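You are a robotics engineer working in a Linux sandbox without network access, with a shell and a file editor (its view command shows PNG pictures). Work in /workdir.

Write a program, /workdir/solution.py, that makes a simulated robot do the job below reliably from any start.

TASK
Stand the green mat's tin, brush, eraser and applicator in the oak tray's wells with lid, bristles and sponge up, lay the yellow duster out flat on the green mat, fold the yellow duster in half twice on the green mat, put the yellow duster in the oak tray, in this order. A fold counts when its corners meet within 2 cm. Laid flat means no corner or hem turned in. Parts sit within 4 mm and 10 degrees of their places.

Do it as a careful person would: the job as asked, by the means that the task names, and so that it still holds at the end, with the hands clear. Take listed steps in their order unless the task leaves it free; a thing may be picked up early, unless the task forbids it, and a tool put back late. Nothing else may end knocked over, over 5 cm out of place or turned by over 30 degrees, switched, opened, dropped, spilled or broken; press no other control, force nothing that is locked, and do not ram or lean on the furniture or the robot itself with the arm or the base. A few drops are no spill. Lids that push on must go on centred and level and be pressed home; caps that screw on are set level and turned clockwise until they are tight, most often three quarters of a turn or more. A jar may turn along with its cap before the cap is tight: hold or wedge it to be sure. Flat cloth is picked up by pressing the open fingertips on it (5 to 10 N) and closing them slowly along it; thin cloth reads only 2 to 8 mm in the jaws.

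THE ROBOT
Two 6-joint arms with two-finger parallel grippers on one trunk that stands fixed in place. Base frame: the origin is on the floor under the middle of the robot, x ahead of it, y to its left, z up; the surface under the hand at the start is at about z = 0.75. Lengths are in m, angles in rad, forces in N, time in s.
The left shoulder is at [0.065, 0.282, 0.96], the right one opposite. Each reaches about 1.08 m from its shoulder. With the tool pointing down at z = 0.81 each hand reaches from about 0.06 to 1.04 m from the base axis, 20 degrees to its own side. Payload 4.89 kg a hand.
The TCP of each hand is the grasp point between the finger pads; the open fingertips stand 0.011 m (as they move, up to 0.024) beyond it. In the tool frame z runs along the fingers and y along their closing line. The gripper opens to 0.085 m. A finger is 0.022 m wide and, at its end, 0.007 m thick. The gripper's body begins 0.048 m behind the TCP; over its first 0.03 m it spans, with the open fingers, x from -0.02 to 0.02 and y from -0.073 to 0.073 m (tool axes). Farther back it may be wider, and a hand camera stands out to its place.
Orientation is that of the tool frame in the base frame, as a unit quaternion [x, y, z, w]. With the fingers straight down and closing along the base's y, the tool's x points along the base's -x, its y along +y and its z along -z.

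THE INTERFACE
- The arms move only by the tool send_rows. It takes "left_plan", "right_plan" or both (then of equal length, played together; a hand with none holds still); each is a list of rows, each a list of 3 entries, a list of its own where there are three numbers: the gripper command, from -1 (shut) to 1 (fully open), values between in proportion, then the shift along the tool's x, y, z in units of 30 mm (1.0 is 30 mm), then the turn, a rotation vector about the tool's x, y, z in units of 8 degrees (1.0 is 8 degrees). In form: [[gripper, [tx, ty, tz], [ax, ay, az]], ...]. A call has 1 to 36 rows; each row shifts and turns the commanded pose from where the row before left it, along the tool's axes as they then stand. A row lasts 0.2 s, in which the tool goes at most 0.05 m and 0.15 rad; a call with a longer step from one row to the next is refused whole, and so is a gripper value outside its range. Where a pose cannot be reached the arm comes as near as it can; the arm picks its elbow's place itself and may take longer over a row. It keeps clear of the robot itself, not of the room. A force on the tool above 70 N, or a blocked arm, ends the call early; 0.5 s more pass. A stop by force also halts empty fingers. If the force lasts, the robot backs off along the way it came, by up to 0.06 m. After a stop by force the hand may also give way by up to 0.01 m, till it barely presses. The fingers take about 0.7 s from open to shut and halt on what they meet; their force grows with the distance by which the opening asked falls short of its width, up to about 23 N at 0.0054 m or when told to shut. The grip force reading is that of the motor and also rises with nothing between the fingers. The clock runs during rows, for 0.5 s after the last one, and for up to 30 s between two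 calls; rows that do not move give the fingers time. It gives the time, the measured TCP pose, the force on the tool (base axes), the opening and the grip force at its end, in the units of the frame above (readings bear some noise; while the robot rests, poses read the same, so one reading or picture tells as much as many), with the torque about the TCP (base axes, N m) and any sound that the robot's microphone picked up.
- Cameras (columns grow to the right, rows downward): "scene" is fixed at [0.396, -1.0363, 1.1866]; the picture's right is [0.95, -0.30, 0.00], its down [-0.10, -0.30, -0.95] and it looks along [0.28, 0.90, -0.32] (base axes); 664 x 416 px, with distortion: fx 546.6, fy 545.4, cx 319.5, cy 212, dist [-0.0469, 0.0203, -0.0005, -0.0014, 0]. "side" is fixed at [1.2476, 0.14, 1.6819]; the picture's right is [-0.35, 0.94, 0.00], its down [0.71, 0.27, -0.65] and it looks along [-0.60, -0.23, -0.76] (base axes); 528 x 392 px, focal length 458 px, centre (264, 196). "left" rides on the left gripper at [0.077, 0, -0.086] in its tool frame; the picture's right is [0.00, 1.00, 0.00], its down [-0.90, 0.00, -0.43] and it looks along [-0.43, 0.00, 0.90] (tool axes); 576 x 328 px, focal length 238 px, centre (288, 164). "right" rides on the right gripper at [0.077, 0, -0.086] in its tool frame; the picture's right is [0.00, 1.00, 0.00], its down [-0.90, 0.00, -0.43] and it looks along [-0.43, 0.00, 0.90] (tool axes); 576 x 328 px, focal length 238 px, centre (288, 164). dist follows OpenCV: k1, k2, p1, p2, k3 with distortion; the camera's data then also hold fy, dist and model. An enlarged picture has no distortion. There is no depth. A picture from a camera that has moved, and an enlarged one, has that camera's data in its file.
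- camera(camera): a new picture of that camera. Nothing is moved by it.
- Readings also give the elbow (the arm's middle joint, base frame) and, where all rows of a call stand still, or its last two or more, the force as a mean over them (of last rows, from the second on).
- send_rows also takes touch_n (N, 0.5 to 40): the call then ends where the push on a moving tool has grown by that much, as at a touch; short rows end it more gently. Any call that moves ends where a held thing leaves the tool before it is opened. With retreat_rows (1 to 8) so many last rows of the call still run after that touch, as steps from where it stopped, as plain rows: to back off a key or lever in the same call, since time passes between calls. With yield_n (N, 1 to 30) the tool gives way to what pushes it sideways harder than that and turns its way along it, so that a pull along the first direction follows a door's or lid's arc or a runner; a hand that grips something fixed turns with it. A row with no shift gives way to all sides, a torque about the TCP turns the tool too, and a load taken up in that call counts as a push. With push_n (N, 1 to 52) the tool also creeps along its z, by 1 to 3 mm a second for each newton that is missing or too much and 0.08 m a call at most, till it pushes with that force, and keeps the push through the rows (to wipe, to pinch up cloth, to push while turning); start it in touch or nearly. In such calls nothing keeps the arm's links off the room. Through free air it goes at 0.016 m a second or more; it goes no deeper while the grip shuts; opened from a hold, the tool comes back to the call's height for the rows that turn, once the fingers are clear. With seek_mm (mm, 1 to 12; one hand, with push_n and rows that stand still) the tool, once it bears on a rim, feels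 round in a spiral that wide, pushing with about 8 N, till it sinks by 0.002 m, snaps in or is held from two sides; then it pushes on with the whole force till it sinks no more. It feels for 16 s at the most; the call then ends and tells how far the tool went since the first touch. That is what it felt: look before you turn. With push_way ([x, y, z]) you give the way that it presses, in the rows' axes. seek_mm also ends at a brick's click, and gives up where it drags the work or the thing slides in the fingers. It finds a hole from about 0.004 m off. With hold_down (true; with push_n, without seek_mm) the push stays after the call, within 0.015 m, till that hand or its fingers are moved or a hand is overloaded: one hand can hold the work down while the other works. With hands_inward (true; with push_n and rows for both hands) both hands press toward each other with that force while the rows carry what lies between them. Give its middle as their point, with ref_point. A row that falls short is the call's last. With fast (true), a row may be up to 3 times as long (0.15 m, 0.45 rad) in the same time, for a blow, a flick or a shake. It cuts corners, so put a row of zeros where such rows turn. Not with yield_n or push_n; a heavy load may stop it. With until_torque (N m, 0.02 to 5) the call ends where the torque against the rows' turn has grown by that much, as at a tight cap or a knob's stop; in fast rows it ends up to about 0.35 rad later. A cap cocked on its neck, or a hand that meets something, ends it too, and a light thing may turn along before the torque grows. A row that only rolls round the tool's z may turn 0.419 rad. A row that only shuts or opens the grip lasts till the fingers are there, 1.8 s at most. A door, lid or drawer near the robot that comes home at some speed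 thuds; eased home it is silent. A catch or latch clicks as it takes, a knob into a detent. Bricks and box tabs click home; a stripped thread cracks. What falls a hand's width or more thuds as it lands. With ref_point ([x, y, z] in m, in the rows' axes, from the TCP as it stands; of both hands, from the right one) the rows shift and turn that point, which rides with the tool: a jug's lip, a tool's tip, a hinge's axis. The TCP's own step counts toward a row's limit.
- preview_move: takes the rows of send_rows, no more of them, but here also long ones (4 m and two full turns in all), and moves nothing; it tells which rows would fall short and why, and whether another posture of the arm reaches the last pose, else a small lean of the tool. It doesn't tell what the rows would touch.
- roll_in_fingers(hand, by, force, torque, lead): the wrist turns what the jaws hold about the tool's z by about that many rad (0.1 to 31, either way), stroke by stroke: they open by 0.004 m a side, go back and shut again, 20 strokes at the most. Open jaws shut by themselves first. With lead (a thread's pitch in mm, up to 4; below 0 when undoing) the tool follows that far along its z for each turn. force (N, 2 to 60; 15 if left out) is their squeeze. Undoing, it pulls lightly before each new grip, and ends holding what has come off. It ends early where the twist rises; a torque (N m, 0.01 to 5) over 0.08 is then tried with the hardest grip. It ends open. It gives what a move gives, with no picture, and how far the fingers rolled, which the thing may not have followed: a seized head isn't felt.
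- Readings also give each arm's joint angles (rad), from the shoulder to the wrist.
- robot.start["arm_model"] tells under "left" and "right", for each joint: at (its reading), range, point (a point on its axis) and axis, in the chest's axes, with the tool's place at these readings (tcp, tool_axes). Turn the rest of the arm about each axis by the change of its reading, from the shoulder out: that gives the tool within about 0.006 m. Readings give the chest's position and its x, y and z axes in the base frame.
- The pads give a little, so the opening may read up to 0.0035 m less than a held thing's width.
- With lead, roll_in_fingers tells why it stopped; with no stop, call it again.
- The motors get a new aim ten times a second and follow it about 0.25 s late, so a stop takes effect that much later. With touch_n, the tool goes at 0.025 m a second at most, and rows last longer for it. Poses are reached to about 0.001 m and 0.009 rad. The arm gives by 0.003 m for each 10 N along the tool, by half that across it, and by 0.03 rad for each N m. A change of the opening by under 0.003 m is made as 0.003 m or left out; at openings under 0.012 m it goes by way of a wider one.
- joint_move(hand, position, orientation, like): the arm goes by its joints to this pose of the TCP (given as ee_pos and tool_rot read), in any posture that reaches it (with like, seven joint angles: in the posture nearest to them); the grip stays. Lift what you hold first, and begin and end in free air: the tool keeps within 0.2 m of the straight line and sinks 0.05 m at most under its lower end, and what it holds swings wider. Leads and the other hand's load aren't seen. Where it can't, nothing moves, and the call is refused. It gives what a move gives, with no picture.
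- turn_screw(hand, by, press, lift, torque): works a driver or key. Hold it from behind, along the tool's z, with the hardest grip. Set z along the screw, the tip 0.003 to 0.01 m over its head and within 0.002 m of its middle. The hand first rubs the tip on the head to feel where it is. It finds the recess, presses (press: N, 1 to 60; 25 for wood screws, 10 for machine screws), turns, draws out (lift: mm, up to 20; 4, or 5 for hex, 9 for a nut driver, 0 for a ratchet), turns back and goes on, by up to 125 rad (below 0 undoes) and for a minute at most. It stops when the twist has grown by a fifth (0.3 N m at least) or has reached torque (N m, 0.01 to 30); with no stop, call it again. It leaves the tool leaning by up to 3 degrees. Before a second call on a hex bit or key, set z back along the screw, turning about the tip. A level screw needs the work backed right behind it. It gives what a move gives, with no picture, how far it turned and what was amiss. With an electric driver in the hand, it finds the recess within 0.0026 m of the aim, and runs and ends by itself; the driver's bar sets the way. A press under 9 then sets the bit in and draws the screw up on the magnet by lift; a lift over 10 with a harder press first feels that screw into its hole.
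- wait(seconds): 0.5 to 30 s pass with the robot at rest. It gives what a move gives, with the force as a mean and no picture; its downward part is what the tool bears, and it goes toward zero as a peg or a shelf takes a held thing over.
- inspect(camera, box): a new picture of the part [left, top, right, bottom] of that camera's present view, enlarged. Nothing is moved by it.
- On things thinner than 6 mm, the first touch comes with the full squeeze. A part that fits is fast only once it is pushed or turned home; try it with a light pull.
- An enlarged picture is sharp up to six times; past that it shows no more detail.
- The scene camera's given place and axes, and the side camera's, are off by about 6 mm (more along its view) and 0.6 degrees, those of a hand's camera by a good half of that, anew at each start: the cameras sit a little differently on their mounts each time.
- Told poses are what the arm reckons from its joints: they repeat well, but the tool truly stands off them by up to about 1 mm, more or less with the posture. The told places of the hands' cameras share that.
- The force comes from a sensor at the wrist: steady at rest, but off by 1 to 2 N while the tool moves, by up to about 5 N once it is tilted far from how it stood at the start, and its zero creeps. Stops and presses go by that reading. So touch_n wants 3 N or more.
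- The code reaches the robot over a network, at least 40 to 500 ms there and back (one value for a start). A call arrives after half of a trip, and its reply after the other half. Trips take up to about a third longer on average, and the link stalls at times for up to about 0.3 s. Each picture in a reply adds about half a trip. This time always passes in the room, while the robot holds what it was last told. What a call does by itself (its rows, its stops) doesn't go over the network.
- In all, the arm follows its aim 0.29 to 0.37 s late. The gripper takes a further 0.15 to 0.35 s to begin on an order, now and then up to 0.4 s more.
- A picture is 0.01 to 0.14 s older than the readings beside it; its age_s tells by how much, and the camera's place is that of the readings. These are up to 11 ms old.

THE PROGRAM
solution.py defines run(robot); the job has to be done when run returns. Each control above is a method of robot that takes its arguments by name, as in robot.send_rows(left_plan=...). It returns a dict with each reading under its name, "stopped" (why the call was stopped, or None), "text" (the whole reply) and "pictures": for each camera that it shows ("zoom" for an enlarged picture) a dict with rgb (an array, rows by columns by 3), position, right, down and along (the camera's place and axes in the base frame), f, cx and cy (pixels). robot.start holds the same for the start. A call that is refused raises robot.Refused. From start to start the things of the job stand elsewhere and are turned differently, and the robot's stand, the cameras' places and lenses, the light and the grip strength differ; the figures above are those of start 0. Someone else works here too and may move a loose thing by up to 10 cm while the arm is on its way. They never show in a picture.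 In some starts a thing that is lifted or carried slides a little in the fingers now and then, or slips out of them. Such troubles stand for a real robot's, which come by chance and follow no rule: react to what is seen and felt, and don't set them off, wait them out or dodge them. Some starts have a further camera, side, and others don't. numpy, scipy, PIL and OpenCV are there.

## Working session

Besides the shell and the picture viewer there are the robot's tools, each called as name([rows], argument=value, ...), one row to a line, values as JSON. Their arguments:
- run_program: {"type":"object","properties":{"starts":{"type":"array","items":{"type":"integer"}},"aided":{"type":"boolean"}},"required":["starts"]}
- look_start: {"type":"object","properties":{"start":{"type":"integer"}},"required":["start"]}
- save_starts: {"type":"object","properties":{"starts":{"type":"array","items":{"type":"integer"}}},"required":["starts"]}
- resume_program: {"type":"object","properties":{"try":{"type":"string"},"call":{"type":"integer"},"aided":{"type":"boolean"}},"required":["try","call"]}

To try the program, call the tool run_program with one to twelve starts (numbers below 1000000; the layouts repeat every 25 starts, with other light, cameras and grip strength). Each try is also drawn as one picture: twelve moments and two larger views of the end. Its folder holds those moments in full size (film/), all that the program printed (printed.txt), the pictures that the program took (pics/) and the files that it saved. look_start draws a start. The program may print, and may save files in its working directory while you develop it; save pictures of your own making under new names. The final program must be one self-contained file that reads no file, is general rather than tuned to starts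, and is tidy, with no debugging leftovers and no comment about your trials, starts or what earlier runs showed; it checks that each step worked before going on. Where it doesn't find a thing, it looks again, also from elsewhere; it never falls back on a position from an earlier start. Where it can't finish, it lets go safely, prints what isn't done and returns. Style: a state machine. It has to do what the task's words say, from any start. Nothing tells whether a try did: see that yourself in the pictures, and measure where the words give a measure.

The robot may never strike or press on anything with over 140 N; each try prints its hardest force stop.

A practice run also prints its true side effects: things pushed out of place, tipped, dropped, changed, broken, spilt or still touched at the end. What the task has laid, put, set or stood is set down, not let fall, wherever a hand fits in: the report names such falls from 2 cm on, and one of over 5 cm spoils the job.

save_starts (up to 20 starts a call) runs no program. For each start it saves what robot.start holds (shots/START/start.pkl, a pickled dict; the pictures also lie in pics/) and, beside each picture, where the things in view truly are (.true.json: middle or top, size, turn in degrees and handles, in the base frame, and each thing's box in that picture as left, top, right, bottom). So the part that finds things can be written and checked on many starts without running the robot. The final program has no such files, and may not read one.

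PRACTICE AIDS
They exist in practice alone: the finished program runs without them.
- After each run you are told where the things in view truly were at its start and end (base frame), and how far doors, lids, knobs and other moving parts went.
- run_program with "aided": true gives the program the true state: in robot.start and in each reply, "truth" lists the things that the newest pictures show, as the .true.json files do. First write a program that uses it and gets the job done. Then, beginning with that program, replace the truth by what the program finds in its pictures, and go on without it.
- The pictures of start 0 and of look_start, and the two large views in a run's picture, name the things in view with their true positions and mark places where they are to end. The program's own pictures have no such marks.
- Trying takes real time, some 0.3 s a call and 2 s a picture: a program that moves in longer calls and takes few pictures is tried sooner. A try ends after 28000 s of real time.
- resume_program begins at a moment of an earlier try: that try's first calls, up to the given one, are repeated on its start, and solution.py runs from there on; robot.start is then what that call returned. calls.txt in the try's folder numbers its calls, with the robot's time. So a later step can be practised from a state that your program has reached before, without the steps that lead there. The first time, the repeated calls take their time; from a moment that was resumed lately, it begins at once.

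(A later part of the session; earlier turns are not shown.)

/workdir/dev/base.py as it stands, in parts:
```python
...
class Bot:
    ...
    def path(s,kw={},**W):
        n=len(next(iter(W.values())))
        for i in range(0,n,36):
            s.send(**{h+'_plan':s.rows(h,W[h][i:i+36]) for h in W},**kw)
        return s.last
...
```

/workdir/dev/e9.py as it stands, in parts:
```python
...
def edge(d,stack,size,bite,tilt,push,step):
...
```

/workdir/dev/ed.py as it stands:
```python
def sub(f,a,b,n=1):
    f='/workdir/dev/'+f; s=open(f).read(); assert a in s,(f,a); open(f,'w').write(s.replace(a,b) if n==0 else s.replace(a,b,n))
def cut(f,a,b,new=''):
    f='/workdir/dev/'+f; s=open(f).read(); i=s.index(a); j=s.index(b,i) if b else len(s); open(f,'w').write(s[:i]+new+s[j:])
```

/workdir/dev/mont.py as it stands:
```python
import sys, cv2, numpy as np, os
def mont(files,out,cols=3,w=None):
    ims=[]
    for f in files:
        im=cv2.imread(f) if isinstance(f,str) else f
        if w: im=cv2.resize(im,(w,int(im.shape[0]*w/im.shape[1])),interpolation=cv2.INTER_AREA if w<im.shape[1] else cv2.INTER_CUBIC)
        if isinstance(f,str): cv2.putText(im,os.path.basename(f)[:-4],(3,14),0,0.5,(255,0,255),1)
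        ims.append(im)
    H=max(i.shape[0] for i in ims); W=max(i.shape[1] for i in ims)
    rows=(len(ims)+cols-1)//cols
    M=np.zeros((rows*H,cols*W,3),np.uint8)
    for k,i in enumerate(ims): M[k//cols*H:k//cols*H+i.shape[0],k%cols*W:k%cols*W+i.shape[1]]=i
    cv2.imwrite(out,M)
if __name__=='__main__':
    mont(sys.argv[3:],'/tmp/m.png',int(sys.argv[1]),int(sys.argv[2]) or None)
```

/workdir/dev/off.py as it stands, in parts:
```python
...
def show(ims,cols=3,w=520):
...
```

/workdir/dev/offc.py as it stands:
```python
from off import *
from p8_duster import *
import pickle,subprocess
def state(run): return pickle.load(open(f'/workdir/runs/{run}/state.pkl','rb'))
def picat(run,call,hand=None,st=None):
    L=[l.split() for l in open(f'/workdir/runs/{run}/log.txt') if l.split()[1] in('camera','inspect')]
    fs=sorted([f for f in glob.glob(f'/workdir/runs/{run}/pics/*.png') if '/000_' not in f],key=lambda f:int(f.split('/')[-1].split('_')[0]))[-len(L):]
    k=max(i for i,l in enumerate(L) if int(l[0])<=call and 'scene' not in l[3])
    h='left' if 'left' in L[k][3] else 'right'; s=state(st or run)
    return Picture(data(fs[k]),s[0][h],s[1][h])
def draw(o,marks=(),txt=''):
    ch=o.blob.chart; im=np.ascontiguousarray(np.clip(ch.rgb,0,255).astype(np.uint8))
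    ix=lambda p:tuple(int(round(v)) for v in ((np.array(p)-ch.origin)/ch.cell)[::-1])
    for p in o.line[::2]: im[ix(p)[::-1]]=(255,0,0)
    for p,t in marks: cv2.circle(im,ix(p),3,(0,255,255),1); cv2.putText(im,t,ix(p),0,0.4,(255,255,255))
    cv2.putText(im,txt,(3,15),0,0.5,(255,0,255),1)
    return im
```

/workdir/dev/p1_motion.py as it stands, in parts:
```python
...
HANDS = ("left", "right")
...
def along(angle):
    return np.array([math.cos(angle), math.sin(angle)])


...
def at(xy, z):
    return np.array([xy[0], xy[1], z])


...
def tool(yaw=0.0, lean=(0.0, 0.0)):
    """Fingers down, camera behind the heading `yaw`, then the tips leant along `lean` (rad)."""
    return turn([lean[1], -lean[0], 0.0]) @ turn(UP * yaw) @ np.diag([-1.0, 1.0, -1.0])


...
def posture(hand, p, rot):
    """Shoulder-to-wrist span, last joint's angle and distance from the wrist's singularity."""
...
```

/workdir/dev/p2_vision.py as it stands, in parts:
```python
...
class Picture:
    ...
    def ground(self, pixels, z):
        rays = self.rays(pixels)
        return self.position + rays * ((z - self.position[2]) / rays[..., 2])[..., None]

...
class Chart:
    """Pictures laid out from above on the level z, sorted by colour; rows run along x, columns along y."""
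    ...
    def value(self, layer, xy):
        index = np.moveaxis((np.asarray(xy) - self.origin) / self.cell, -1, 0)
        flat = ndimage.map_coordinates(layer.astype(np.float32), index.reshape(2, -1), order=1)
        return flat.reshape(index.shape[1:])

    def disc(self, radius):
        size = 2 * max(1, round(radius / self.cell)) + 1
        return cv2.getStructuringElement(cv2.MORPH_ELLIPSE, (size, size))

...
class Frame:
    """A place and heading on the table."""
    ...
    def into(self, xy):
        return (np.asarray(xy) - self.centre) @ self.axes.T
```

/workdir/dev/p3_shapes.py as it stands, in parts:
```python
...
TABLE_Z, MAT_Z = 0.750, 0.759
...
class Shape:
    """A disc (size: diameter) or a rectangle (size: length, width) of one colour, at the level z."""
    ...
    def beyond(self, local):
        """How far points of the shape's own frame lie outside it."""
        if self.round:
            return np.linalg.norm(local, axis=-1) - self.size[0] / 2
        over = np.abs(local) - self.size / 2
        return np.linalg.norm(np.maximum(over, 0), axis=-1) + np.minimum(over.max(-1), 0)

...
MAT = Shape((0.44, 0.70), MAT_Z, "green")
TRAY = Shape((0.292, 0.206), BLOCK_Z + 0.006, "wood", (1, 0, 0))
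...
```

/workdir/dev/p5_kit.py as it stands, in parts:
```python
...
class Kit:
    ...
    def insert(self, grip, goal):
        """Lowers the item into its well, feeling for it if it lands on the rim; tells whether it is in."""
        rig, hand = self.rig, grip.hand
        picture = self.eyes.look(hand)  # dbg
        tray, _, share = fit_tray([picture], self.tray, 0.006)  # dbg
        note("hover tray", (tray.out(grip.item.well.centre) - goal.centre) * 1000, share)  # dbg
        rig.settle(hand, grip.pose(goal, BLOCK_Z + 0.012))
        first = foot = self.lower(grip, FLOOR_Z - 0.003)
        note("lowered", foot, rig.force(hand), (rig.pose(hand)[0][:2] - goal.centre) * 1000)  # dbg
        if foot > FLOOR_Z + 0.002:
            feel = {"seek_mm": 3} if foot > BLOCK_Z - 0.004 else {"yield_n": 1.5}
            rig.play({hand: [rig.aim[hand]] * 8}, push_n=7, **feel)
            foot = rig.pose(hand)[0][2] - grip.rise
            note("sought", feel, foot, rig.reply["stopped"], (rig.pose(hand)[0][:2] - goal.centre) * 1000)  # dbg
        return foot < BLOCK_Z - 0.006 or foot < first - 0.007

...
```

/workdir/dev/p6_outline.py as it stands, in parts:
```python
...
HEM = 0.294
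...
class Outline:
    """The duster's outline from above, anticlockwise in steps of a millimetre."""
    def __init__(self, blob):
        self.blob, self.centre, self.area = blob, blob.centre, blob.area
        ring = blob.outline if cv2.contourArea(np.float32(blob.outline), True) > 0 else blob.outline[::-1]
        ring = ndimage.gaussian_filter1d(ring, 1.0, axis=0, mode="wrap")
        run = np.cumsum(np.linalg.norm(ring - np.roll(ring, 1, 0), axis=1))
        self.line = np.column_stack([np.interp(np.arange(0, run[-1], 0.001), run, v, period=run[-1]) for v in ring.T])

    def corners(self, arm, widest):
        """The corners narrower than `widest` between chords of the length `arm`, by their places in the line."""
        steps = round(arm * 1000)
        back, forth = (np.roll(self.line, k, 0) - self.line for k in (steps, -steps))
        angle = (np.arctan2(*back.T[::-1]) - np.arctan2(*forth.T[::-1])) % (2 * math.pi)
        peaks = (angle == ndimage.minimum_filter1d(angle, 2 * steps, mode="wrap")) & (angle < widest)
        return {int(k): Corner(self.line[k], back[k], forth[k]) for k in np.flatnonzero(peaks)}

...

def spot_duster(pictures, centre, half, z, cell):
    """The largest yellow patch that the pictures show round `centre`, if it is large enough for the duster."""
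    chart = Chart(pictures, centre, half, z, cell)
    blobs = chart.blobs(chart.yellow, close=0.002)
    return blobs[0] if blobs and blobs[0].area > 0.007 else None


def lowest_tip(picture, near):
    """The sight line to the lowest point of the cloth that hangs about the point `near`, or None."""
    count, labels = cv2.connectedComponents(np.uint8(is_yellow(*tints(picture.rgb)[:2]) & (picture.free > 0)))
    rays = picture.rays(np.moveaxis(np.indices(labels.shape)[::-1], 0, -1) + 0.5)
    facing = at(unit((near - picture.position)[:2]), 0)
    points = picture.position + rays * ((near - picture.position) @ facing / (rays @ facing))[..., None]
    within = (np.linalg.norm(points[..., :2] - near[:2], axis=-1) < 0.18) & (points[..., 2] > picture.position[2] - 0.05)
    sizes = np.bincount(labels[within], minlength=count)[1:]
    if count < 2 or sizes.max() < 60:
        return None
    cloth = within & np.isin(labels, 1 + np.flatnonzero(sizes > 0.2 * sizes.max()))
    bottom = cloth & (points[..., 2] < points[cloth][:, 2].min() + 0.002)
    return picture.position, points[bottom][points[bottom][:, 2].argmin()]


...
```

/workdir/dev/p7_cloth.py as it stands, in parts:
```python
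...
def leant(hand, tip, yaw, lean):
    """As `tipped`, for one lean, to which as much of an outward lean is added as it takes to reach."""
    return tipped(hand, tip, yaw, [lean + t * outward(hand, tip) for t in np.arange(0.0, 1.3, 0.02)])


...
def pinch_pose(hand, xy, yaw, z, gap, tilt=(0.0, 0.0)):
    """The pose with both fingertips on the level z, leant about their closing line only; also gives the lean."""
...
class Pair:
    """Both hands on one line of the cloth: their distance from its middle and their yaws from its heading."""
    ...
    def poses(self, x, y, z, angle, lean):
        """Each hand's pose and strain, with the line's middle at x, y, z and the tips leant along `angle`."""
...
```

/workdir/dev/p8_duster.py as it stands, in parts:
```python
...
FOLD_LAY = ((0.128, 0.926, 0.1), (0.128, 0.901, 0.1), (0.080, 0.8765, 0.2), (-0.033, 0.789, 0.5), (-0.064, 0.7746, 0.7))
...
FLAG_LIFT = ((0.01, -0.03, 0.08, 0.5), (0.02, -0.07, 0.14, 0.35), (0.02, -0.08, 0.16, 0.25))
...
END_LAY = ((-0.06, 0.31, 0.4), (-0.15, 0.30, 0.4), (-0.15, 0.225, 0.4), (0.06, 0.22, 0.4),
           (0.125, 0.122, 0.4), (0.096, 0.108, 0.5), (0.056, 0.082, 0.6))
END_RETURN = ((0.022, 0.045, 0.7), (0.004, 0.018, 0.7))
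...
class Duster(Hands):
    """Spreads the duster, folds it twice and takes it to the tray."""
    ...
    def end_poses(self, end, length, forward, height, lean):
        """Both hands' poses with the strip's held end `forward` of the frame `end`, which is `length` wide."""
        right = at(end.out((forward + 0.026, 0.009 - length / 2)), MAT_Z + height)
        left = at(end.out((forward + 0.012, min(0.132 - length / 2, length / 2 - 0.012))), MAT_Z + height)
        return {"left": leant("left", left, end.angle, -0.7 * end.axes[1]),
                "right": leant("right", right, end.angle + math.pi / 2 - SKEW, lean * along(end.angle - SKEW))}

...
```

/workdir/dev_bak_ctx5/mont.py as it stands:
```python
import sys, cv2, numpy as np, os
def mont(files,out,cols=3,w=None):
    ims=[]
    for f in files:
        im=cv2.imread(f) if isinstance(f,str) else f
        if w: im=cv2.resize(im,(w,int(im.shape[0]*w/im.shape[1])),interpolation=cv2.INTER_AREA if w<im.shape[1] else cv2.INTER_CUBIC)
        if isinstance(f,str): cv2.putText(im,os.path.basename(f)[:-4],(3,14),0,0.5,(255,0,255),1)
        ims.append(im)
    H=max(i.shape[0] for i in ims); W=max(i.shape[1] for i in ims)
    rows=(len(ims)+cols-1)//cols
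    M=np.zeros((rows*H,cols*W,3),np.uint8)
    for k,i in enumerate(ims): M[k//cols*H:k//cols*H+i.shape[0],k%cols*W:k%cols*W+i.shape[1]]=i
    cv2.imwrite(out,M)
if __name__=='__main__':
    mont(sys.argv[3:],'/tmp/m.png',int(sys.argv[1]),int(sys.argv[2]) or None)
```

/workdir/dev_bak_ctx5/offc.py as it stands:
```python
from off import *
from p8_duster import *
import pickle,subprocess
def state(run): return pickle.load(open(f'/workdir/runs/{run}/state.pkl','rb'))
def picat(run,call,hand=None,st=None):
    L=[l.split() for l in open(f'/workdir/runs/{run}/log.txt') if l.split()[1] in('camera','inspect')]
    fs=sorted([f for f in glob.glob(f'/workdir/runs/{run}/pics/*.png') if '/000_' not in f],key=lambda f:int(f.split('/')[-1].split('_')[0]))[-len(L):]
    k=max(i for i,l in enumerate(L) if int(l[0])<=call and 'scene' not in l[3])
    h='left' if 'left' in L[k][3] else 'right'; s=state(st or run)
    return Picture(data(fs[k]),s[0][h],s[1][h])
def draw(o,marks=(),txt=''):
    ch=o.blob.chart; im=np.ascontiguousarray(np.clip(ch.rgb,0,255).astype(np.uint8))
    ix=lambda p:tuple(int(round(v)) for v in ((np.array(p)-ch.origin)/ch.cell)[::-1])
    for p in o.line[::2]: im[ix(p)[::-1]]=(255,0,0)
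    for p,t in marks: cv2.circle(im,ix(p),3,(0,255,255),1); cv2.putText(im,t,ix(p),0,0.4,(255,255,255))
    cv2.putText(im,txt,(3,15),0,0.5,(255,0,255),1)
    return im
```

```bash
cd /workdir && for r in 068 069; do cut -c1-170 runs/${r}_start20/notes.txt; done; python3 dev/mont.py 4 400 $(for r in 068 069; do ls runs/${r}_start20/pics/*zoom.png | sort -t/ -k4 -n | tail -4; done)
```

```text
0 t=370 0.034 0 0.01 8 0
6 t=380 pulled gap 0 F [1.9 0.3 3.9] tips [650.8 -420.0 761.8] x of layers top..bottom [630.0 628.0 634.0 634.0] y [-438.0 -437.0 -442.0 -441.0]
8 t=382 pulled gap 0 F [1.1 0.5 2.8] tips [642.7 -420.3 761.6] x of layers top..bottom [622.0 620.0 634.0 634.0] y [-437.0 -437.0 -442.0 -441.0]
11 t=383 free gap 0 F [0.1 0.5 -0.5] tips [642.2 -420.1 790.9] x of layers top..bottom [624.0 621.0 635.0 634.0] y [-437.0 -437.0 -442.0 -441.0]
17 t=391 down gap 0.0429 F [-0.4 -0.1 6.9] tips [763.7 -366.1 758.7] x of layers top..bottom [624.0 621.0 635.0 634.0] y [-437.0 -437.0 -442.0 -441.0]
20 t=398 closed gap 0.0068 F [6.8 0 9.8] tips [745.6 -366.8 761.0] x of layers top..bottom [625.0 619.0 634.0 633.0] y [-438.0 -439.0 -443.0 -442.0]
23 t=400 lifted gap 0.0033 F [0.3 0.1 0.1] tips [742.0 -366.1 769.6] x of layers top..bottom [622.0 617.0 632.0 633.0] y [-438.0 -439.0 -443.0 -442.0]
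26 t=403 dragged gap 0.0033 F [-0.8 0 0.2] tips [812.4 -364.9 770.1] x of layers top..bottom [689.0 682.0 687.0 687.0] y [-436.0 -436.0 -441.0 -440.0]
0 t=370 0.042 0.02 0.01 8 0
6 t=378 down gap 0.0504 F [-0.7 -0.2 1.6] tips [780.4 -365.0 757.9] x of layers top..bottom [639.0 630.0 635.0 634.0] y [-438.0 -437.0 -442.0 -441.0]
9 t=381 stroked gap 0.0504 F [1.5 0.9 3] tips [760.7 -365.7 757.5] x of layers top..bottom [632.0 624.0 634.0 634.0] y [-439.0 -439.0 -442.0 -441.0]
13 t=391 closed gap 0.0035 F [3.6 2.7 13.4] tips [737.1 -365.1 761.0] x of layers top..bottom [626.0 619.0 631.0 633.0] y [-440.0 -440.0 -442.0 -442.0]
16 t=394 lifted gap 0.0033 F [0.1 0.2 -0.3] tips [735.5 -366.8 769.5] x of layers top..bottom [622.0 615.0 627.0 633.0] y [-439.0 -439.0 -442.0 -442.0]
19 t=396 dragged gap 0.0033 F [-0.4 0.4 0.4] tips [805.2 -364.7 769.3] x of layers top..bottom [683.0 675.0 678.0 681.0] y [-437.0 -437.0 -442.0 -442.0]
```

View /tmp/m.png

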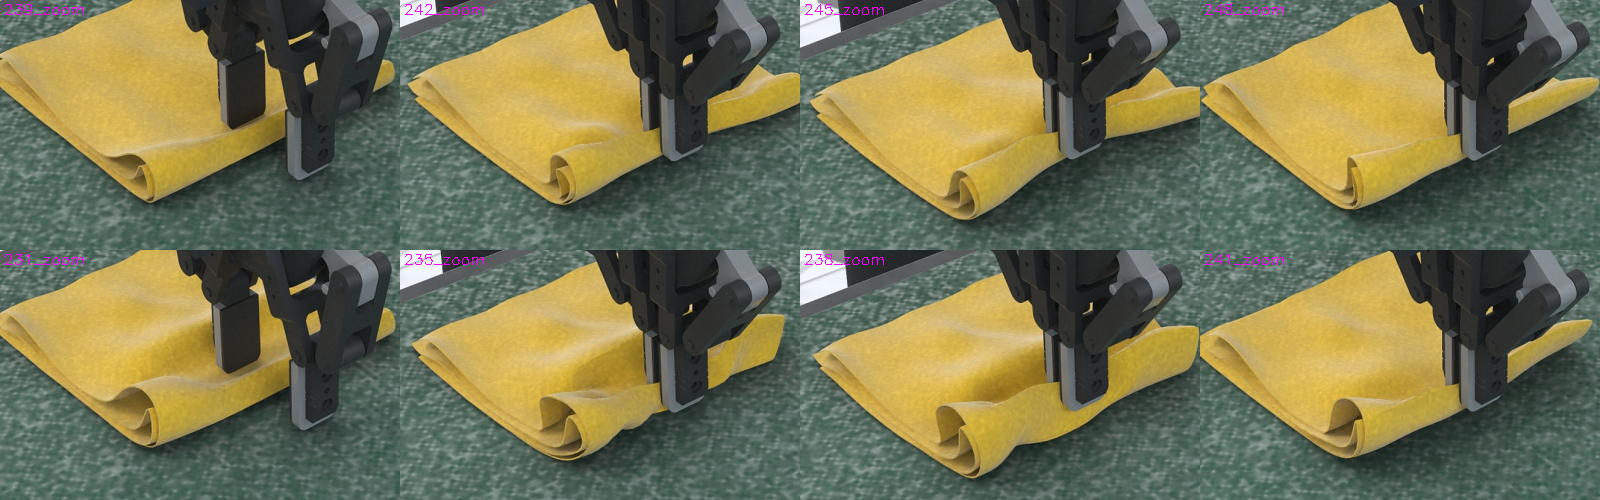

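```bash
cd /workdir
ls runs | grep 038; for s in 1 6 20; do grep -E "flat|laid|lay " runs/038_start$s/notes.txt | cut -c1-220; done; cat dev/off.py
```

```text
038_start0
038_start1
038_start15
038_start20
038_start4
038_start6
95 t=200    TRUTH laid [[657 -52 760] [878 -177 760] [809 -420 766] [907 -161 761]] open 0.55 top 0.783 d01 12 23 30 02 13 [254 253 277 273 398 33]
95 t=200 lay False [-0.1327 -0.085] 5.318 0.1731
108 t=242 flat box [0.7288 -0.1918] 5.565 [255.7 260.6] corners [[21.22 -0.07649] [11.01 -6.462] [-40.43 21.33] [-15.88 14.03]] fill 1.039
109 t=242    TRUTH flat [[581 -61 705] [799 -32 763] [881 -302 761] [589 -340 756]] open 0.84 top 0.783 d01 12 23 30 02 13 [227 282 295 284 389 373]
113 t=247    TRUTH laid [[581 -61 705] [799 -32 763] [881 -302 761] [589 -340 756]] open 0.84 top 0.783 d01 12 23 30 02 13 [227 282 295 284 389 373]
113 t=247 lay False [-0.1327 -0.085] 5.318 0.1731
126 t=292 flat box [0.7347 -0.1696] 8.129 [259.6 290.4] corners [[16.15 -4.943] [-3.362 -3.625] [-2.953 2.396] [-23.41 -1.317]] fill 1.015
127 t=292    TRUTH flat [[837 -13 776] [879 -293 763] [604 -331 737] [604 -50 704]] open 0.91 top 0.776 d01 12 23 30 02 13 [283 279 283 247 396 372]
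131 t=297    TRUTH laid [[837 -13 776] [879 -293 763] [604 -331 737] [604 -50 704]] open 0.91 top 0.776 d01 12 23 30 02 13 [283 279 283 247 396 372]
131 t=297 lay True [-0.045 -0.085] 0.3183 0.5
147 t=343 flat box [0.8165 -0.1783] 0.1093 [286.8 295.7] corners [[-3.73 -8.726] [-4.843 -3.597] [-5.483 -2.024] [5.188 -0.6625]] fill 0.9972
148 t=343    TRUTH flat [[666 -36 772] [679 -318 777] [954 -322 765] [947 -36 777]] open 0.96 top 0.777 d01 12 23 30 02 13 [282 275 286 281 406 389]
77 t=170    TRUTH laid [[796 -322 760] [539 -202 760] [773 -308 760] [680 -565 774]] open 0.5 top 0.786 d01 12 23 30 02 13 [284 257 274 270 27 390]
77 t=170 lay False [-0.125 -0.06] 0 0.2
90 t=209 flat box [0.6169 -0.2915] 3.435 [222.5 291.9] corners [[5.475 -8.77] [1.47 -0.6599] [-8.076 1.423] [-10.54 -8.133]] fill 0.9968
91 t=209    TRUTH flat [[489 -441 707] [497 -160 671] [712 -137 760] [739 -432 760]] open 0.78 top 0.779 d01 12 23 30 02 13 [283 234 296 256 381 375]
95 t=213    TRUTH laid [[489 -441 707] [497 -160 671] [712 -137 760] [739 -432 760]] open 0.78 top 0.779 d01 12 23 30 02 13 [283 234 296 256 381 375]
95 t=213 lay True [-0.045 -0.06] 0 0.4118
117 t=270 flat box [0.7001 -0.2953] 0.4606 [297.8 295.4] corners [[-9.953 1.647] [-7.279 -3.918] [-2.449 0.02328] [-14.7 -4.029]] fill 0.9946
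118 t=270    TRUTH flat [[846 -439 760] [847 -145 760] [562 -161 792] [563 -446 774]] open 1 top 0.792 d01 12 23 30 02 13 [294 287 286 283 399 414]
77 t=150    TRUTH laid [[629 -195 766] [842 -324 760] [753 -567 760] [795 -323 760]] open 0.43 top 0.784 d01 12 23 30 02 13 [249 259 248 210 392 47]
77 t=150 lay False [-0.08727 -0.12] 34.65 0.2647
93 t=193 flat box [0.6983 -0.3677] 42.72 [240.8 253.7] corners [[17.26 -16.88] [17.52 8.148] [-34.89 19.52] [-21.35 30.68]] fill 1.055
94 t=193    TRUTH flat [[515 -319 760] [674 -540 775] [895 -373 760] [661 -202 763]] open 0.75 top 0.778 d01 12 23 30 02 13 [273 277 290 187 384 338]
101 t=201    TRUTH laid [[515 -319 760] [674 -540 775] [895 -373 760] [661 -202 763]] open 0.75 top 0.778 d01 12 23 30 02 13 [273 277 290 187 384 338]
101 t=201 lay True [-0.02171 -0.085] 9.648 0.6458
114 t=241 flat box [0.7669 -0.3216] 6.837 [292.1 289.0] corners [[-2.26 4.669] [-6.377 -1.443] [-5.536 4.708] [-7.372 -6.662]] fill 0.9986
115 t=241    TRUTH flat [[888 -162 778] [926 -449 760] [644 -486 774] [608 -210 763]] open 0.95 top 0.778 d01 12 23 30 02 13 [290 285 279 284 406 398]
import json,cv2,numpy as np,glob,sys,time
np.set_printoptions(suppress=True,linewidth=170)
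def data(f):
    c=json.load(open(f[:-4]+'.json')); c['rgb']=cv2.imread(f)[:,:,::-1].copy(); return c
def pics(run,pat='*'): return sorted(f for f in glob.glob(f'/workdir/runs/{run}/pics/{pat}.png'))
def show(ims,cols=3,w=520):
    out=[]
    for im in ims:
        im=np.clip(im,0,255).astype(np.uint8)
        if im.ndim==2: im=np.dstack([im]*3)
        out.append(cv2.resize(im,(w,int(w*im.shape[0]/im.shape[1])),interpolation=cv2.INTER_AREA))
    H=max(i.shape[0] for i in out); out=[np.vstack([i,np.zeros((H-i.shape[0],w,3),np.uint8)]) for i in out]
    while len(out)%cols: out.append(out[0]*0)
    cv2.imwrite('/tmp/m.png',np.vstack([np.hstack(out[k:k+cols]) for k in range(0,len(out),cols)])[:,:,::-1])
def truth(s):
    T={}
    for f in glob.glob(f'/workdir/shots/{s%25}/pics/*.true.json'):
        for t in json.load(open(f))['things']:
            if 'centre' in t: T[t['name']]=t
            elif t['name']=='oak tray' and 'top' in t: T['m']=np.array(t['top'][:2])-[.108,.215]
    return T
KEYS=dict(tin='red dubbin tin',brush='goat-hair buffing brush',eraser='suede eraser',applicator='sponge-tipped applicator')
```

```bash
cd /workdir/dev && cat > /tmp/v.py <<'E'
import sys; sys.path.insert(0,'/workdir/dev')
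from offc import *
ims=[]
for run,call,c in (('038_start1',147,(.8165,-.178)),('038_start6',117,(.70,-.295)),('038_start20',114,(.767,-.32)),('038_start1',126,(.735,-.17)),('038_start6',90,(.617,-.29)),('038_start20',93,(.70,-.37))):
    p=picat(run,call)
    b=spot_duster([p],c,0.22,MAT_Z+0.002,0.001)
    ims.append(draw(Outline(b),txt=f'{run} {call}'))
show(ims,3,500)
E
python3 /tmp/v.py
```

```text
(no output)
```

View /tmp/m.png

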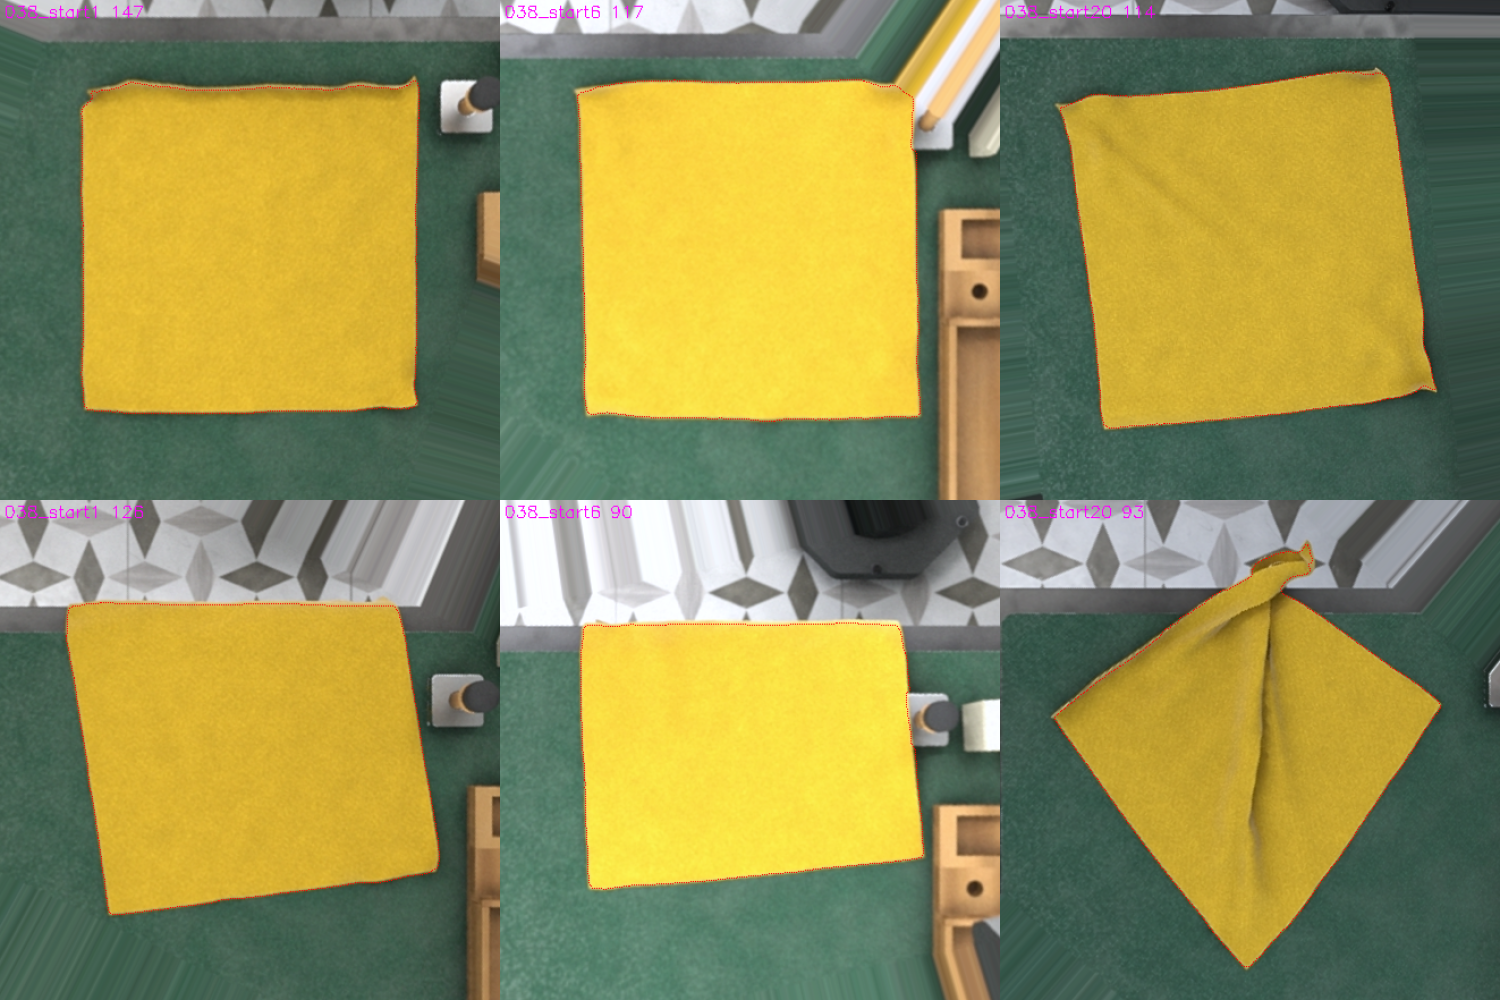

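```bash
cd /workdir && for d in runs/037_*; do echo $d; grep -E "lowered|sought|SETBACK|hover tray" $d/notes.txt | grep -v "has been moved" | awk '{ $1=""; $2=""; printf "%s |", substr($0,1,70)} END {print ""}' | sed 's/hover tray/ht/g; s/lowered/L/g'; done | cut -c1-700
```

```text
runs/037_start0
  ht [-0.5543 -0.00914] 0.5439 |  L 0.7654 [-0.4 0.1 1.4] [-0.2059 0.1533] |  ht [-0.1047 0.326] 0.2659 |  L 0.7646 [-0.5 0.4 0.8] [-0.0345 0.1119] |  SETBACK eraser it slipped out of the fingers |  SETBACK eraser it slipped out of the fingers |  ht [0.3097 0.5623] 0.2146 |  L 0.7647 [-0.3 -0.4 0] [-0.03428 -0.0433] |  ht [-0.4873 -0.05581] 0.5537 |  L 0.7647 [-0.1 -0.3 0.5] [0.6244 0.08207] |
runs/037_start11
  ht [-0.1596 0.1676] 0.622 |  L 0.7654 [-1 -1.1 1.6] [0.8151 -0.2626] |  ht [-0.375 -0.02736] 0.2585 |  L 0.7654 [0.2 -0.8 1.3] [0.4455 -0.2871] |  ht [-0.1114 0.4839] 0.2122 |  L 0.7654 [0.5 -0.9 0.8] [0.6318 0.05545] |  ht [-0.54 0.3171] 0.4683 |  L 0.7652 [0.4 -0.3 1.5] [-0.513 0.09457] |
runs/037_start23
  ht [-0.32 0.1837] 0.5878 |  L 0.7645 [0.3 -0.2 0.4] [-0.08947 -0.1328] |  ht [-0.01887 0.6963] 0.2146 |  L 0.7758 [0.3 -0.4 1] [0.181 -0.248] |  sought {'seek_mm': 3} 0.765 stopped in row 8 (left hand): it sank an |  SETBACK eraser it had to be stood level on the mat first |  ht [0.2407 0.3438] 0.2049 |  L 0.7644 [-0.4 0.5 3.7] [0.1671 0.6559] |  ht [-0.3837 0.3424] 0.478 |  L 0.765 [-0.1 -0.4 0.2] [-0.2602 0.6121] |
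runs/037_start32
  ht [0.1992 0.6908] 0.5024 |  L 0.765 [0.3 -0.1 1.5] [0.3079 0.2172] |  ht [0.2918 0.2279] 0.2415 |  L 0.7645 [-0.4 0 0.9] [-0.1071 -0.02956] |  ht [-0.0821 0.05682] 0.5561 |  L 0.7658 [0.5 0 1.8] [-0.0596 -0.2006] |
runs/037_start33
  ht [-0.0713 -0.0002013] 0.5341 |  L 0.765 [0.5 0.1 1] [0.4261 -0.136] |  SETBACK eraser it had to be stood level on the mat first |  ht [-0.2816 0.3295] 0.3146 |  L 0.7643 [0.2 -0.4 1.5] [0.3539 -0.2697] |  ht [-0.3753 0.09967] 0.4341 |  L 0.7652 [-0.1 -0.4 1.4] [0.07051 0.2067] |
runs/037_start34
  ht [-0.04754 0.4019] 0.5341 |  L 0.7653 [0.2 0.2 0.9] [0.3988 0.02761] |  ht [-0.03107 0.5535] 0.2439 |  L 0.7652 [-0.2 0.4 0.6] [0.6883 -0.108] |  ht [-0.7774 -0.208] 0.5585 |  L 0.7658 [-0.3 -0.2 0.8] [0.7629 -0.1892] |
runs/037_start35
  ht [-0.185 0.465] 0.5366 |  L 0.7646 [-0.1 0.4 0.2] [0.478 0.1753] |  SETBACK brush the fingers met something on the way down |  ht [0.1095 0.2552] 0.2415 |  L 0.7659 [0.1 0.1 -0.3] [-0.1086 -0.2923] |  SETBACK eraser it had to be stood level on the mat first |  ht [-0.2175 -0.1258] 0.2707 |  L 0.7655 [0.8 0.4 0.4] [0.4258 0.1925] |  ht [-0.09616 -0.1398] 0.4732 |  L 0.7768 [0 0.4 -0.2] [-0.1074 -0.5044] |  sought {'seek_mm': 3} 0.7649 stopped in row 8 (left hand): it sank a |
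runs/037_start37
  ht [-0.1654 0.1522] 0.522 |  L 0.7657 [0.7 -0.4 0] [-0.05405 0.1351] |  ht [0.03643 0.1911] 0.2756 |  L 0.7654 [0.7 -1.3 0.5] [0.2773 0.1992] |  ht [0.3826 0.5788] 0.2146 |  L 0.7647 [1.1 -0.8 1] [0.3422 -0.2917] |  ht [-0.305 -0.06445] 0.4951 |  L 0.7654 [1 -1.4 0.1] [0.09045 -0.1177] |
runs/037_start38
  ht [-0.3448 -0.07275] 0.5268 |  L 0.7654 [0.1 -0.2 1.2] [-0.1227 0.05841] |  SETBACK brush it slipped out of the fingers |  ht [-0.4805 0.614] 0.2927 |  L 0.7753 [0.4 0.1 0] [-0.2921 0.428] |  sought {'seek_mm': 3} 0.7704 None [-8.192 3.128] |  SETBACK brush it does not stand in its well |  SETBACK brush it was not found |  ht [-0.2249 0.1313] 0.1976 |  L 0.782 [0.4 0.4 1.8] [0.3439 1.019] |  sought {'seek_mm': 3} 0.7807 None [1.844 1.319] |  SETBACK eraser it slipped out of the fingers |  ht [0.184 0.5311] 0.1488 |  L 0.7621 [0.3 0.3 -0.3] [0.5172 -0.2002] |  ht [-0.5088 -0.1921] 0.4268 |  L 0.7652 [0.5 0.2 1.1] [0.6196 0.06115] |
runs/037_start45
  SETBACK tin it had to be stood level on the mat first |  ht [0.1034 0.3639] 0.5585 |  L 0.7758 [0.2 -0.1 1.4] [0.5286 -0.1213] |  sought {'seek_mm': 3} 0.7758 None [1.329 1.679] |  SETBACK tin it did not go into its well |  ht [0.03445 0.03121] 0.5317 |  L 0.7654 [0 0.1 1.2] [0.1104 -0.1279] |  ht [0.4337 0.1235] 0.222 |  L 0.7659 [0.3 0 0.7] [-0.08812 0.01493] |  ht [-0.1762 -0.03665] 0.5366 |  L 0.7653 [-0.3 0.4 3] [0.6128 -0.09439] |
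```

```bash
cd /workdir/dev && cp -r /workdir/dev /workdir/dev_bak_ctx7 && cat > /tmp/pl.py <<'E'
import sys; sys.path.insert(0,'/workdir/dev')
from offc import *
LAY=[(.70,-.19),(.85,-.09),(.85,-.14),(.85,-.19),(.85,-.29),(.70,-.14),(.75,-.24),(.75,-.09),(.8,-.14),(.75,-.19),(.8,-.19),(.8,-.24),(.75,-.29)]
def leanof(rot): return math.acos(-rot[2,2])
for m in LAY:
    mat=Frame(m,0); tray=Frame(mat.out((.062,.215)),0)
    out=[]
    for psi in (0,-10,-20,-30):
        a=math.radians(psi); rim=Shape((HEM,HEM/2),MAT_Z,blunt=0).edge[::3,:2]
        x=-0.04 if m[0]>.78 else 0.0
        for y in np.arange(0.05,-.2,-.005):
            f=Frame(mat.out((x,y)),a); P=f.out(rim)
            if TRAY.beyond(tray.into(P)).min()>.085 and (np.abs(mat.into(P)-(-.158,.098)).max(1)-.023).min()>.025: break
        pair=Pair(.134,{h:-math.pi/2 for h in HANDS})
        keys=[(*f.out((0,-s)),z,a+math.pi/2,-l) for s,z,l in FOLD_LAY]
        st=[[pair.poses(*k)[h][1] for k in keys] for h in HANDS]
        ln=[[leanof(pair.poses(*k)[h][0][1]) for k in keys] for h in HANDS]
        held=Frame(f.out((-.134,.064)),a)
        clamp=at(held.out((-.004,-.075)),MAT_Z+.05)
        rot=tool(a,along(a)*(math.pi/2-.5))
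        sp=posture('right',clamp-at(along(a),0)*.08,rot)
        fl=max(leant("left", at(held.out((x, y)), MAT_Z + z), a, -lean * held.axes[1])[1] for x, y, z, lean in FLAG_LIFT)
        out.append(f'{psi} y{y:.3f} L{max(st[0]):.2f}/{ln[0][1]:.2f} R{max(st[1]):.2f} sp{sp[0]:.2f} fl{fl:.2f}')
    print(m,' | '.join(out))
print()
for m in LAY:
    mat=Frame(m,0); out=[]
    for ey in (-.13,-.08,-.045,-.03):
        end=Frame(mat.out((-.175,ey)),0)
        st=[Duster.end_poses(None,end,HEM/2,*k) for k in END_LAY+END_RETURN]
        pin=end.out((.012+.15-.02,0))
        s=f'{ey} L{max(p["left"][1] for p in st)*1.3:.2f} R{max(p["right"][1] for p in st)*1.3:.2f}'
        for h in HANDS:
            l=pinch_pose(h,pin,-math.pi/2,MAT_Z,.05)[1]
            dr=max(leant(h,at(mat.out(q),.79),0,np.zeros(2))[1] for q in ((.125,ey+.06),(.108,.275)))*1.3
            s+=f' {h[0]}:{l:.2f}/{dr:.2f}'
        out.append(s)
    print(m,' | '.join(out))
E
python3 /tmp/pl.py
```

```text
(0.7, -0.19) 0 y-0.050 L0.11/0.25 R0.00 sp0.22 fl0.00 | -10 y-0.065 L0.08/0.19 R0.00 sp0.26 fl0.00 | -20 y-0.090 L0.06/0.13 R0.03 sp0.29 fl0.00 | -30 y-0.110 L0.02/0.10 R0.03 sp0.33 fl0.00
(0.85, -0.09) 0 y-0.050 L0.10/0.22 R0.30 sp0.37 fl0.00 | -10 y-0.060 L0.02/0.10 R0.33 sp0.41 fl0.00 | -20 y-0.075 L0.00/0.10 R0.33 sp0.45 fl0.00 | -30 y-0.100 L0.00/0.10 R0.33 sp0.49 fl0.00
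(0.85, -0.14) 0 y-0.050 L0.19/0.37 R0.23 sp0.34 fl0.00 | -10 y-0.060 L0.16/0.31 R0.27 sp0.37 fl0.00 | -20 y-0.075 L0.16/0.25 R0.30 sp0.42 fl0.00 | -30 y-0.100 L0.18/0.25 R0.30 sp0.45 fl0.00
(0.85, -0.19) 0 y-0.050 L0.32/0.58 R0.20 sp0.31 fl0.00 | -10 y-0.060 L0.30/0.52 R0.23 sp0.35 fl0.02 | -20 y-0.075 L0.36/0.52 R0.27 sp0.39 fl0.03 | -30 y-0.100 L0.33/0.40 R0.27 sp0.43 fl0.09
(0.85, -0.29) 0 y-0.050 L0.71/0.97 R0.10 sp0.28 fl0.22 | -10 y-0.060 L0.61/0.82 R0.17 sp0.30 fl0.22 | -20 y-0.075 L0.57/0.71 R0.20 sp0.34 fl0.23 | -30 y-0.100 L0.55/0.62 R0.23 sp0.38 fl0.29
(0.7, -0.14) 0 y-0.050 L0.00/0.10 R0.00 sp0.25 fl0.00 | -10 y-0.065 L0.00/0.10 R0.07 sp0.29 fl0.00 | -20 y-0.090 L0.00/0.10 R0.07 sp0.33 fl0.00 | -30 y-0.110 L0.00/0.10 R0.07 sp0.37 fl0.00
(0.75, -0.24) 0 y-0.050 L0.31/0.58 R0.00 sp0.24 fl0.00 | -10 y-0.065 L0.31/0.55 R0.07 sp0.27 fl0.00 | -20 y-0.090 L0.35/0.58 R0.10 sp0.30 fl0.05 | -30 y-0.110 L0.37/0.48 R0.13 sp0.34 fl0.09
(0.75, -0.09) 0 y-0.050 L0.00/0.10 R0.17 sp0.32 fl0.00 | -10 y-0.065 L0.00/0.10 R0.20 sp0.36 fl0.00 | -20 y-0.090 L0.00/0.10 R0.20 sp0.40 fl0.00 | -30 y-0.110 L0.00/0.10 R0.20 sp0.44 fl0.00
(0.8, -0.14) 0 y-0.050 L0.09/0.22 R0.13 sp0.30 fl0.00 | -10 y-0.060 L0.04/0.13 R0.17 sp0.34 fl0.00 | -20 y-0.075 L0.00/0.10 R0.20 sp0.38 fl0.00 | -30 y-0.100 L0.00/0.10 R0.20 sp0.42 fl0.00
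(0.75, -0.19) 0 y-0.050 L0.19/0.37 R0.07 sp0.26 fl0.00 | -10 y-0.065 L0.16/0.31 R0.10 sp0.30 fl0.00 | -20 y-0.090 L0.19/0.31 R0.13 sp0.33 fl0.00 | -30 y-0.110 L0.21/0.31 R0.13 sp0.37 fl0.00
(0.8, -0.19) 0 y-0.050 L0.20/0.40 R0.07 sp0.27 fl0.00 | -10 y-0.060 L0.18/0.34 R0.13 sp0.31 fl0.00 | -20 y-0.075 L0.15/0.28 R0.17 sp0.35 fl0.00 | -30 y-0.100 L0.20/0.28 R0.17 sp0.39 fl0.00
(0.8, -0.24) 0 y-0.050 L0.33/0.61 R0.03 sp0.25 fl0.00 | -10 y-0.060 L0.31/0.55 R0.07 sp0.28 fl0.02 | -20 y-0.075 L0.34/0.55 R0.13 sp0.32 fl0.03 | -30 y-0.100 L0.36/0.47 R0.13 sp0.36 fl0.08
(0.75, -0.29) 0 y-0.050 L0.45/0.85 R0.00 sp0.22 fl0.09 | -10 y-0.065 L0.46/0.77 R0.00 sp0.25 fl0.11 | -20 y-0.090 L0.48/0.68 R0.07 sp0.28 fl0.15 | -30 y-0.110 L0.48/0.58 R0.10 sp0.32 fl0.18

(0.7, -0.19) -0.13 L0.00 R0.00 l:0.30/0.50 r:0.00/0.00 | -0.08 L0.00 R0.00 l:0.12/0.34 r:0.00/0.00 | -0.045 L0.00 R0.00 l:0.00/0.26 r:0.00/0.00 | -0.03 L0.00 R0.00 l:0.00/0.22 r:0.00/0.00
(0.85, -0.09) -0.13 L0.00 R0.00 l:0.63/1.30 r:0.00/1.30 | -0.08 L0.00 R0.00 l:0.39/0.70 r:0.00/1.30 | -0.045 L0.00 R0.00 l:0.27/0.60 r:0.00/1.30 | -0.03 L0.00 R0.00 l:0.21/0.56 r:0.00/1.30
(0.85, -0.14) -0.13 L0.00 R0.00 l:0.90/1.30 r:0.00/0.70 | -0.08 L0.00 R0.00 l:0.63/1.30 r:0.00/0.70 | -0.045 L0.00 R0.00 l:0.45/0.78 r:0.00/0.70 | -0.03 L0.00 R0.00 l:0.39/0.70 r:0.00/0.70
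(0.85, -0.19) -0.13 L0.06 R0.00 l:0.90/1.30 r:0.00/0.54 | -0.08 L0.00 R0.00 l:0.90/1.30 r:0.00/0.54 | -0.045 L0.00 R0.00 l:0.72/1.30 r:0.00/0.54 | -0.03 L0.00 R0.00 l:0.63/1.30 r:0.00/0.54
(0.85, -0.29) -0.13 L1.30 R0.00 l:0.90/1.30 r:0.00/0.32 | -0.08 L0.24 R0.00 l:0.90/1.30 r:0.00/0.32 | -0.045 L0.10 R0.00 l:0.90/1.30 r:0.00/0.32 | -0.03 L0.06 R0.00 l:0.90/1.30 r:0.00/0.32
(0.7, -0.14) -0.13 L0.00 R0.00 l:0.12/0.34 r:0.00/0.10 | -0.08 L0.00 R0.00 l:0.00/0.22 r:0.00/0.10 | -0.045 L0.00 R0.00 l:0.00/0.14 r:0.00/0.10 | -0.03 L0.00 R0.00 l:0.00/0.10 r:0.00/0.10
(0.75, -0.24) -0.13 L0.00 R0.00 l:0.84/1.30 r:0.00/0.06 | -0.08 L0.00 R0.00 l:0.51/0.74 r:0.00/0.06 | -0.045 L0.00 R0.00 l:0.36/0.58 r:0.00/0.06 | -0.03 L0.00 R0.00 l:0.30/0.54 r:0.00/0.06
(0.75, -0.09) -0.13 L0.00 R0.00 l:0.09/0.38 r:0.00/0.40 | -0.08 L0.00 R0.00 l:0.00/0.26 r:0.00/0.40 | -0.045 L0.00 R0.00 l:0.00/0.20 r:0.00/0.40 | -0.03 L0.00 R0.00 l:0.00/0.16 r:0.00/0.40
(0.8, -0.14) -0.13 L0.00 R0.00 l:0.54/0.82 r:0.00/0.46 | -0.08 L0.00 R0.00 l:0.33/0.60 r:0.00/0.46 | -0.045 L0.00 R0.00 l:0.18/0.50 r:0.00/0.46 | -0.03 L0.00 R0.00 l:0.12/0.46 r:0.00/0.46
(0.75, -0.19) -0.13 L0.00 R0.00 l:0.51/0.74 r:0.00/0.16 | -0.08 L0.00 R0.00 l:0.30/0.54 r:0.00/0.16 | -0.045 L0.00 R0.00 l:0.15/0.42 r:0.00/0.16 | -0.03 L0.00 R0.00 l:0.09/0.38 r:0.00/0.16
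(0.8, -0.19) -0.13 L0.00 R0.00 l:0.87/1.30 r:0.00/0.32 | -0.08 L0.00 R0.00 l:0.54/0.82 r:0.00/0.32 | -0.045 L0.00 R0.00 l:0.39/0.66 r:0.00/0.32 | -0.03 L0.00 R0.00 l:0.33/0.60 r:0.00/0.32
(0.8, -0.24) -0.13 L0.02 R0.00 l:0.90/1.30 r:0.00/0.22 | -0.08 L0.00 R0.00 l:0.87/1.30 r:0.00/0.22 | -0.045 L0.00 R0.00 l:0.63/0.94 r:0.00/0.22 | -0.03 L0.00 R0.00 l:0.54/0.82 r:0.00/0.22
(0.75, -0.29) -0.13 L0.00 R0.00 l:0.90/1.30 r:0.00/0.00 | -0.08 L0.00 R0.00 l:0.84/1.30 r:0.00/0.00 | -0.045 L0.00 R0.00 l:0.60/0.84 r:0.00/0.00 | -0.03 L0.00 R0.00 l:0.51/0.74 r:0.00/0.00
```

```bash
cd /workdir/dev && cat ed.py && python3 - <<'E'
from ed import *
# ---- outline
sub('p6_outline.py','''        self.line = np.column_stack([np.interp(np.arange(0, run[-1], 0.001), run, v, period=run[-1]) for v in ring.T])
''','''        self.line = np.column_stack([np.interp(np.arange(0, run[-1], 0.001), run, v, period=run[-1]) for v in ring.T])
        self.in_view = blob.chart.value(ndimage.binary_erosion(blob.chart.seen, iterations=5), self.line) > 0.5
''')
sub('p6_outline.py','''& (angle < widest)
''','''& (angle < widest) & self.in_view
''')
cut('p6_outline.py','def spot_duster(','def lowest_tip(','''def spot_duster(pictures, tray, centre, half, z, cell=0.001):
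    """The largest yellow patch round `centre`, with its pale sheen, if it is large enough for the duster."""
    chart = Chart(pictures, centre, half, z, cell)
    near = cv2.dilate(cv2.morphologyEx(np.uint8(chart.yellow), cv2.MORPH_OPEN, chart.disc(0.002)), chart.disc(0.012)) > 0
    sheen = near & chart.seen & (chart.warm > 0.03) & (chart.cool < -0.25) & (TRAY.beyond(tray.into(chart.xy)) > 0.02)
    blobs = chart.blobs(chart.yellow | sheen, close=0.002)
    return blobs[0] if blobs and blobs[0].area > 0.007 else None


''')
E
cat > /tmp/v.py <<'E'
import sys; sys.path.insert(0,'/workdir/dev')
from offc import *
ims=[]
for s in (0,1,4,6,15,20):
    run=f'038_start{s}'; st=state(run); tray=Frame(*st[4]); mat=Frame(*st[3])
    L=[l.split() for l in open(f'/workdir/runs/{run}/log.txt') if l.split()[1] in('inspect',)]
    calls=[int(l[0]) for l in L][11:13]
    for call in calls:
        p=picat(run,call)
        c=p.ground(np.array([288,164.]),.765)[:2]
        b=spot_duster([p],tray,c,0.2,0.765)
        if b is None: continue
        o=Outline(b)
        ims.append(draw(o,[(c.point,'%.0f'%math.degrees(c.angle)) for c in o.corners(0.012,2.2).values()],txt=f'{run} {call}'))
show(ims,4,400)
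E
python3 /tmp/v.py
```

```text
def sub(f,a,b,n=1):
    f='/workdir/dev/'+f; s=open(f).read(); assert a in s,(f,a); open(f,'w').write(s.replace(a,b) if n==0 else s.replace(a,b,n))
def cut(f,a,b,new=''):
    f='/workdir/dev/'+f; s=open(f).read(); i=s.index(a); j=s.index(b,i) if b else len(s); open(f,'w').write(s[:i]+new+s[j:])
```

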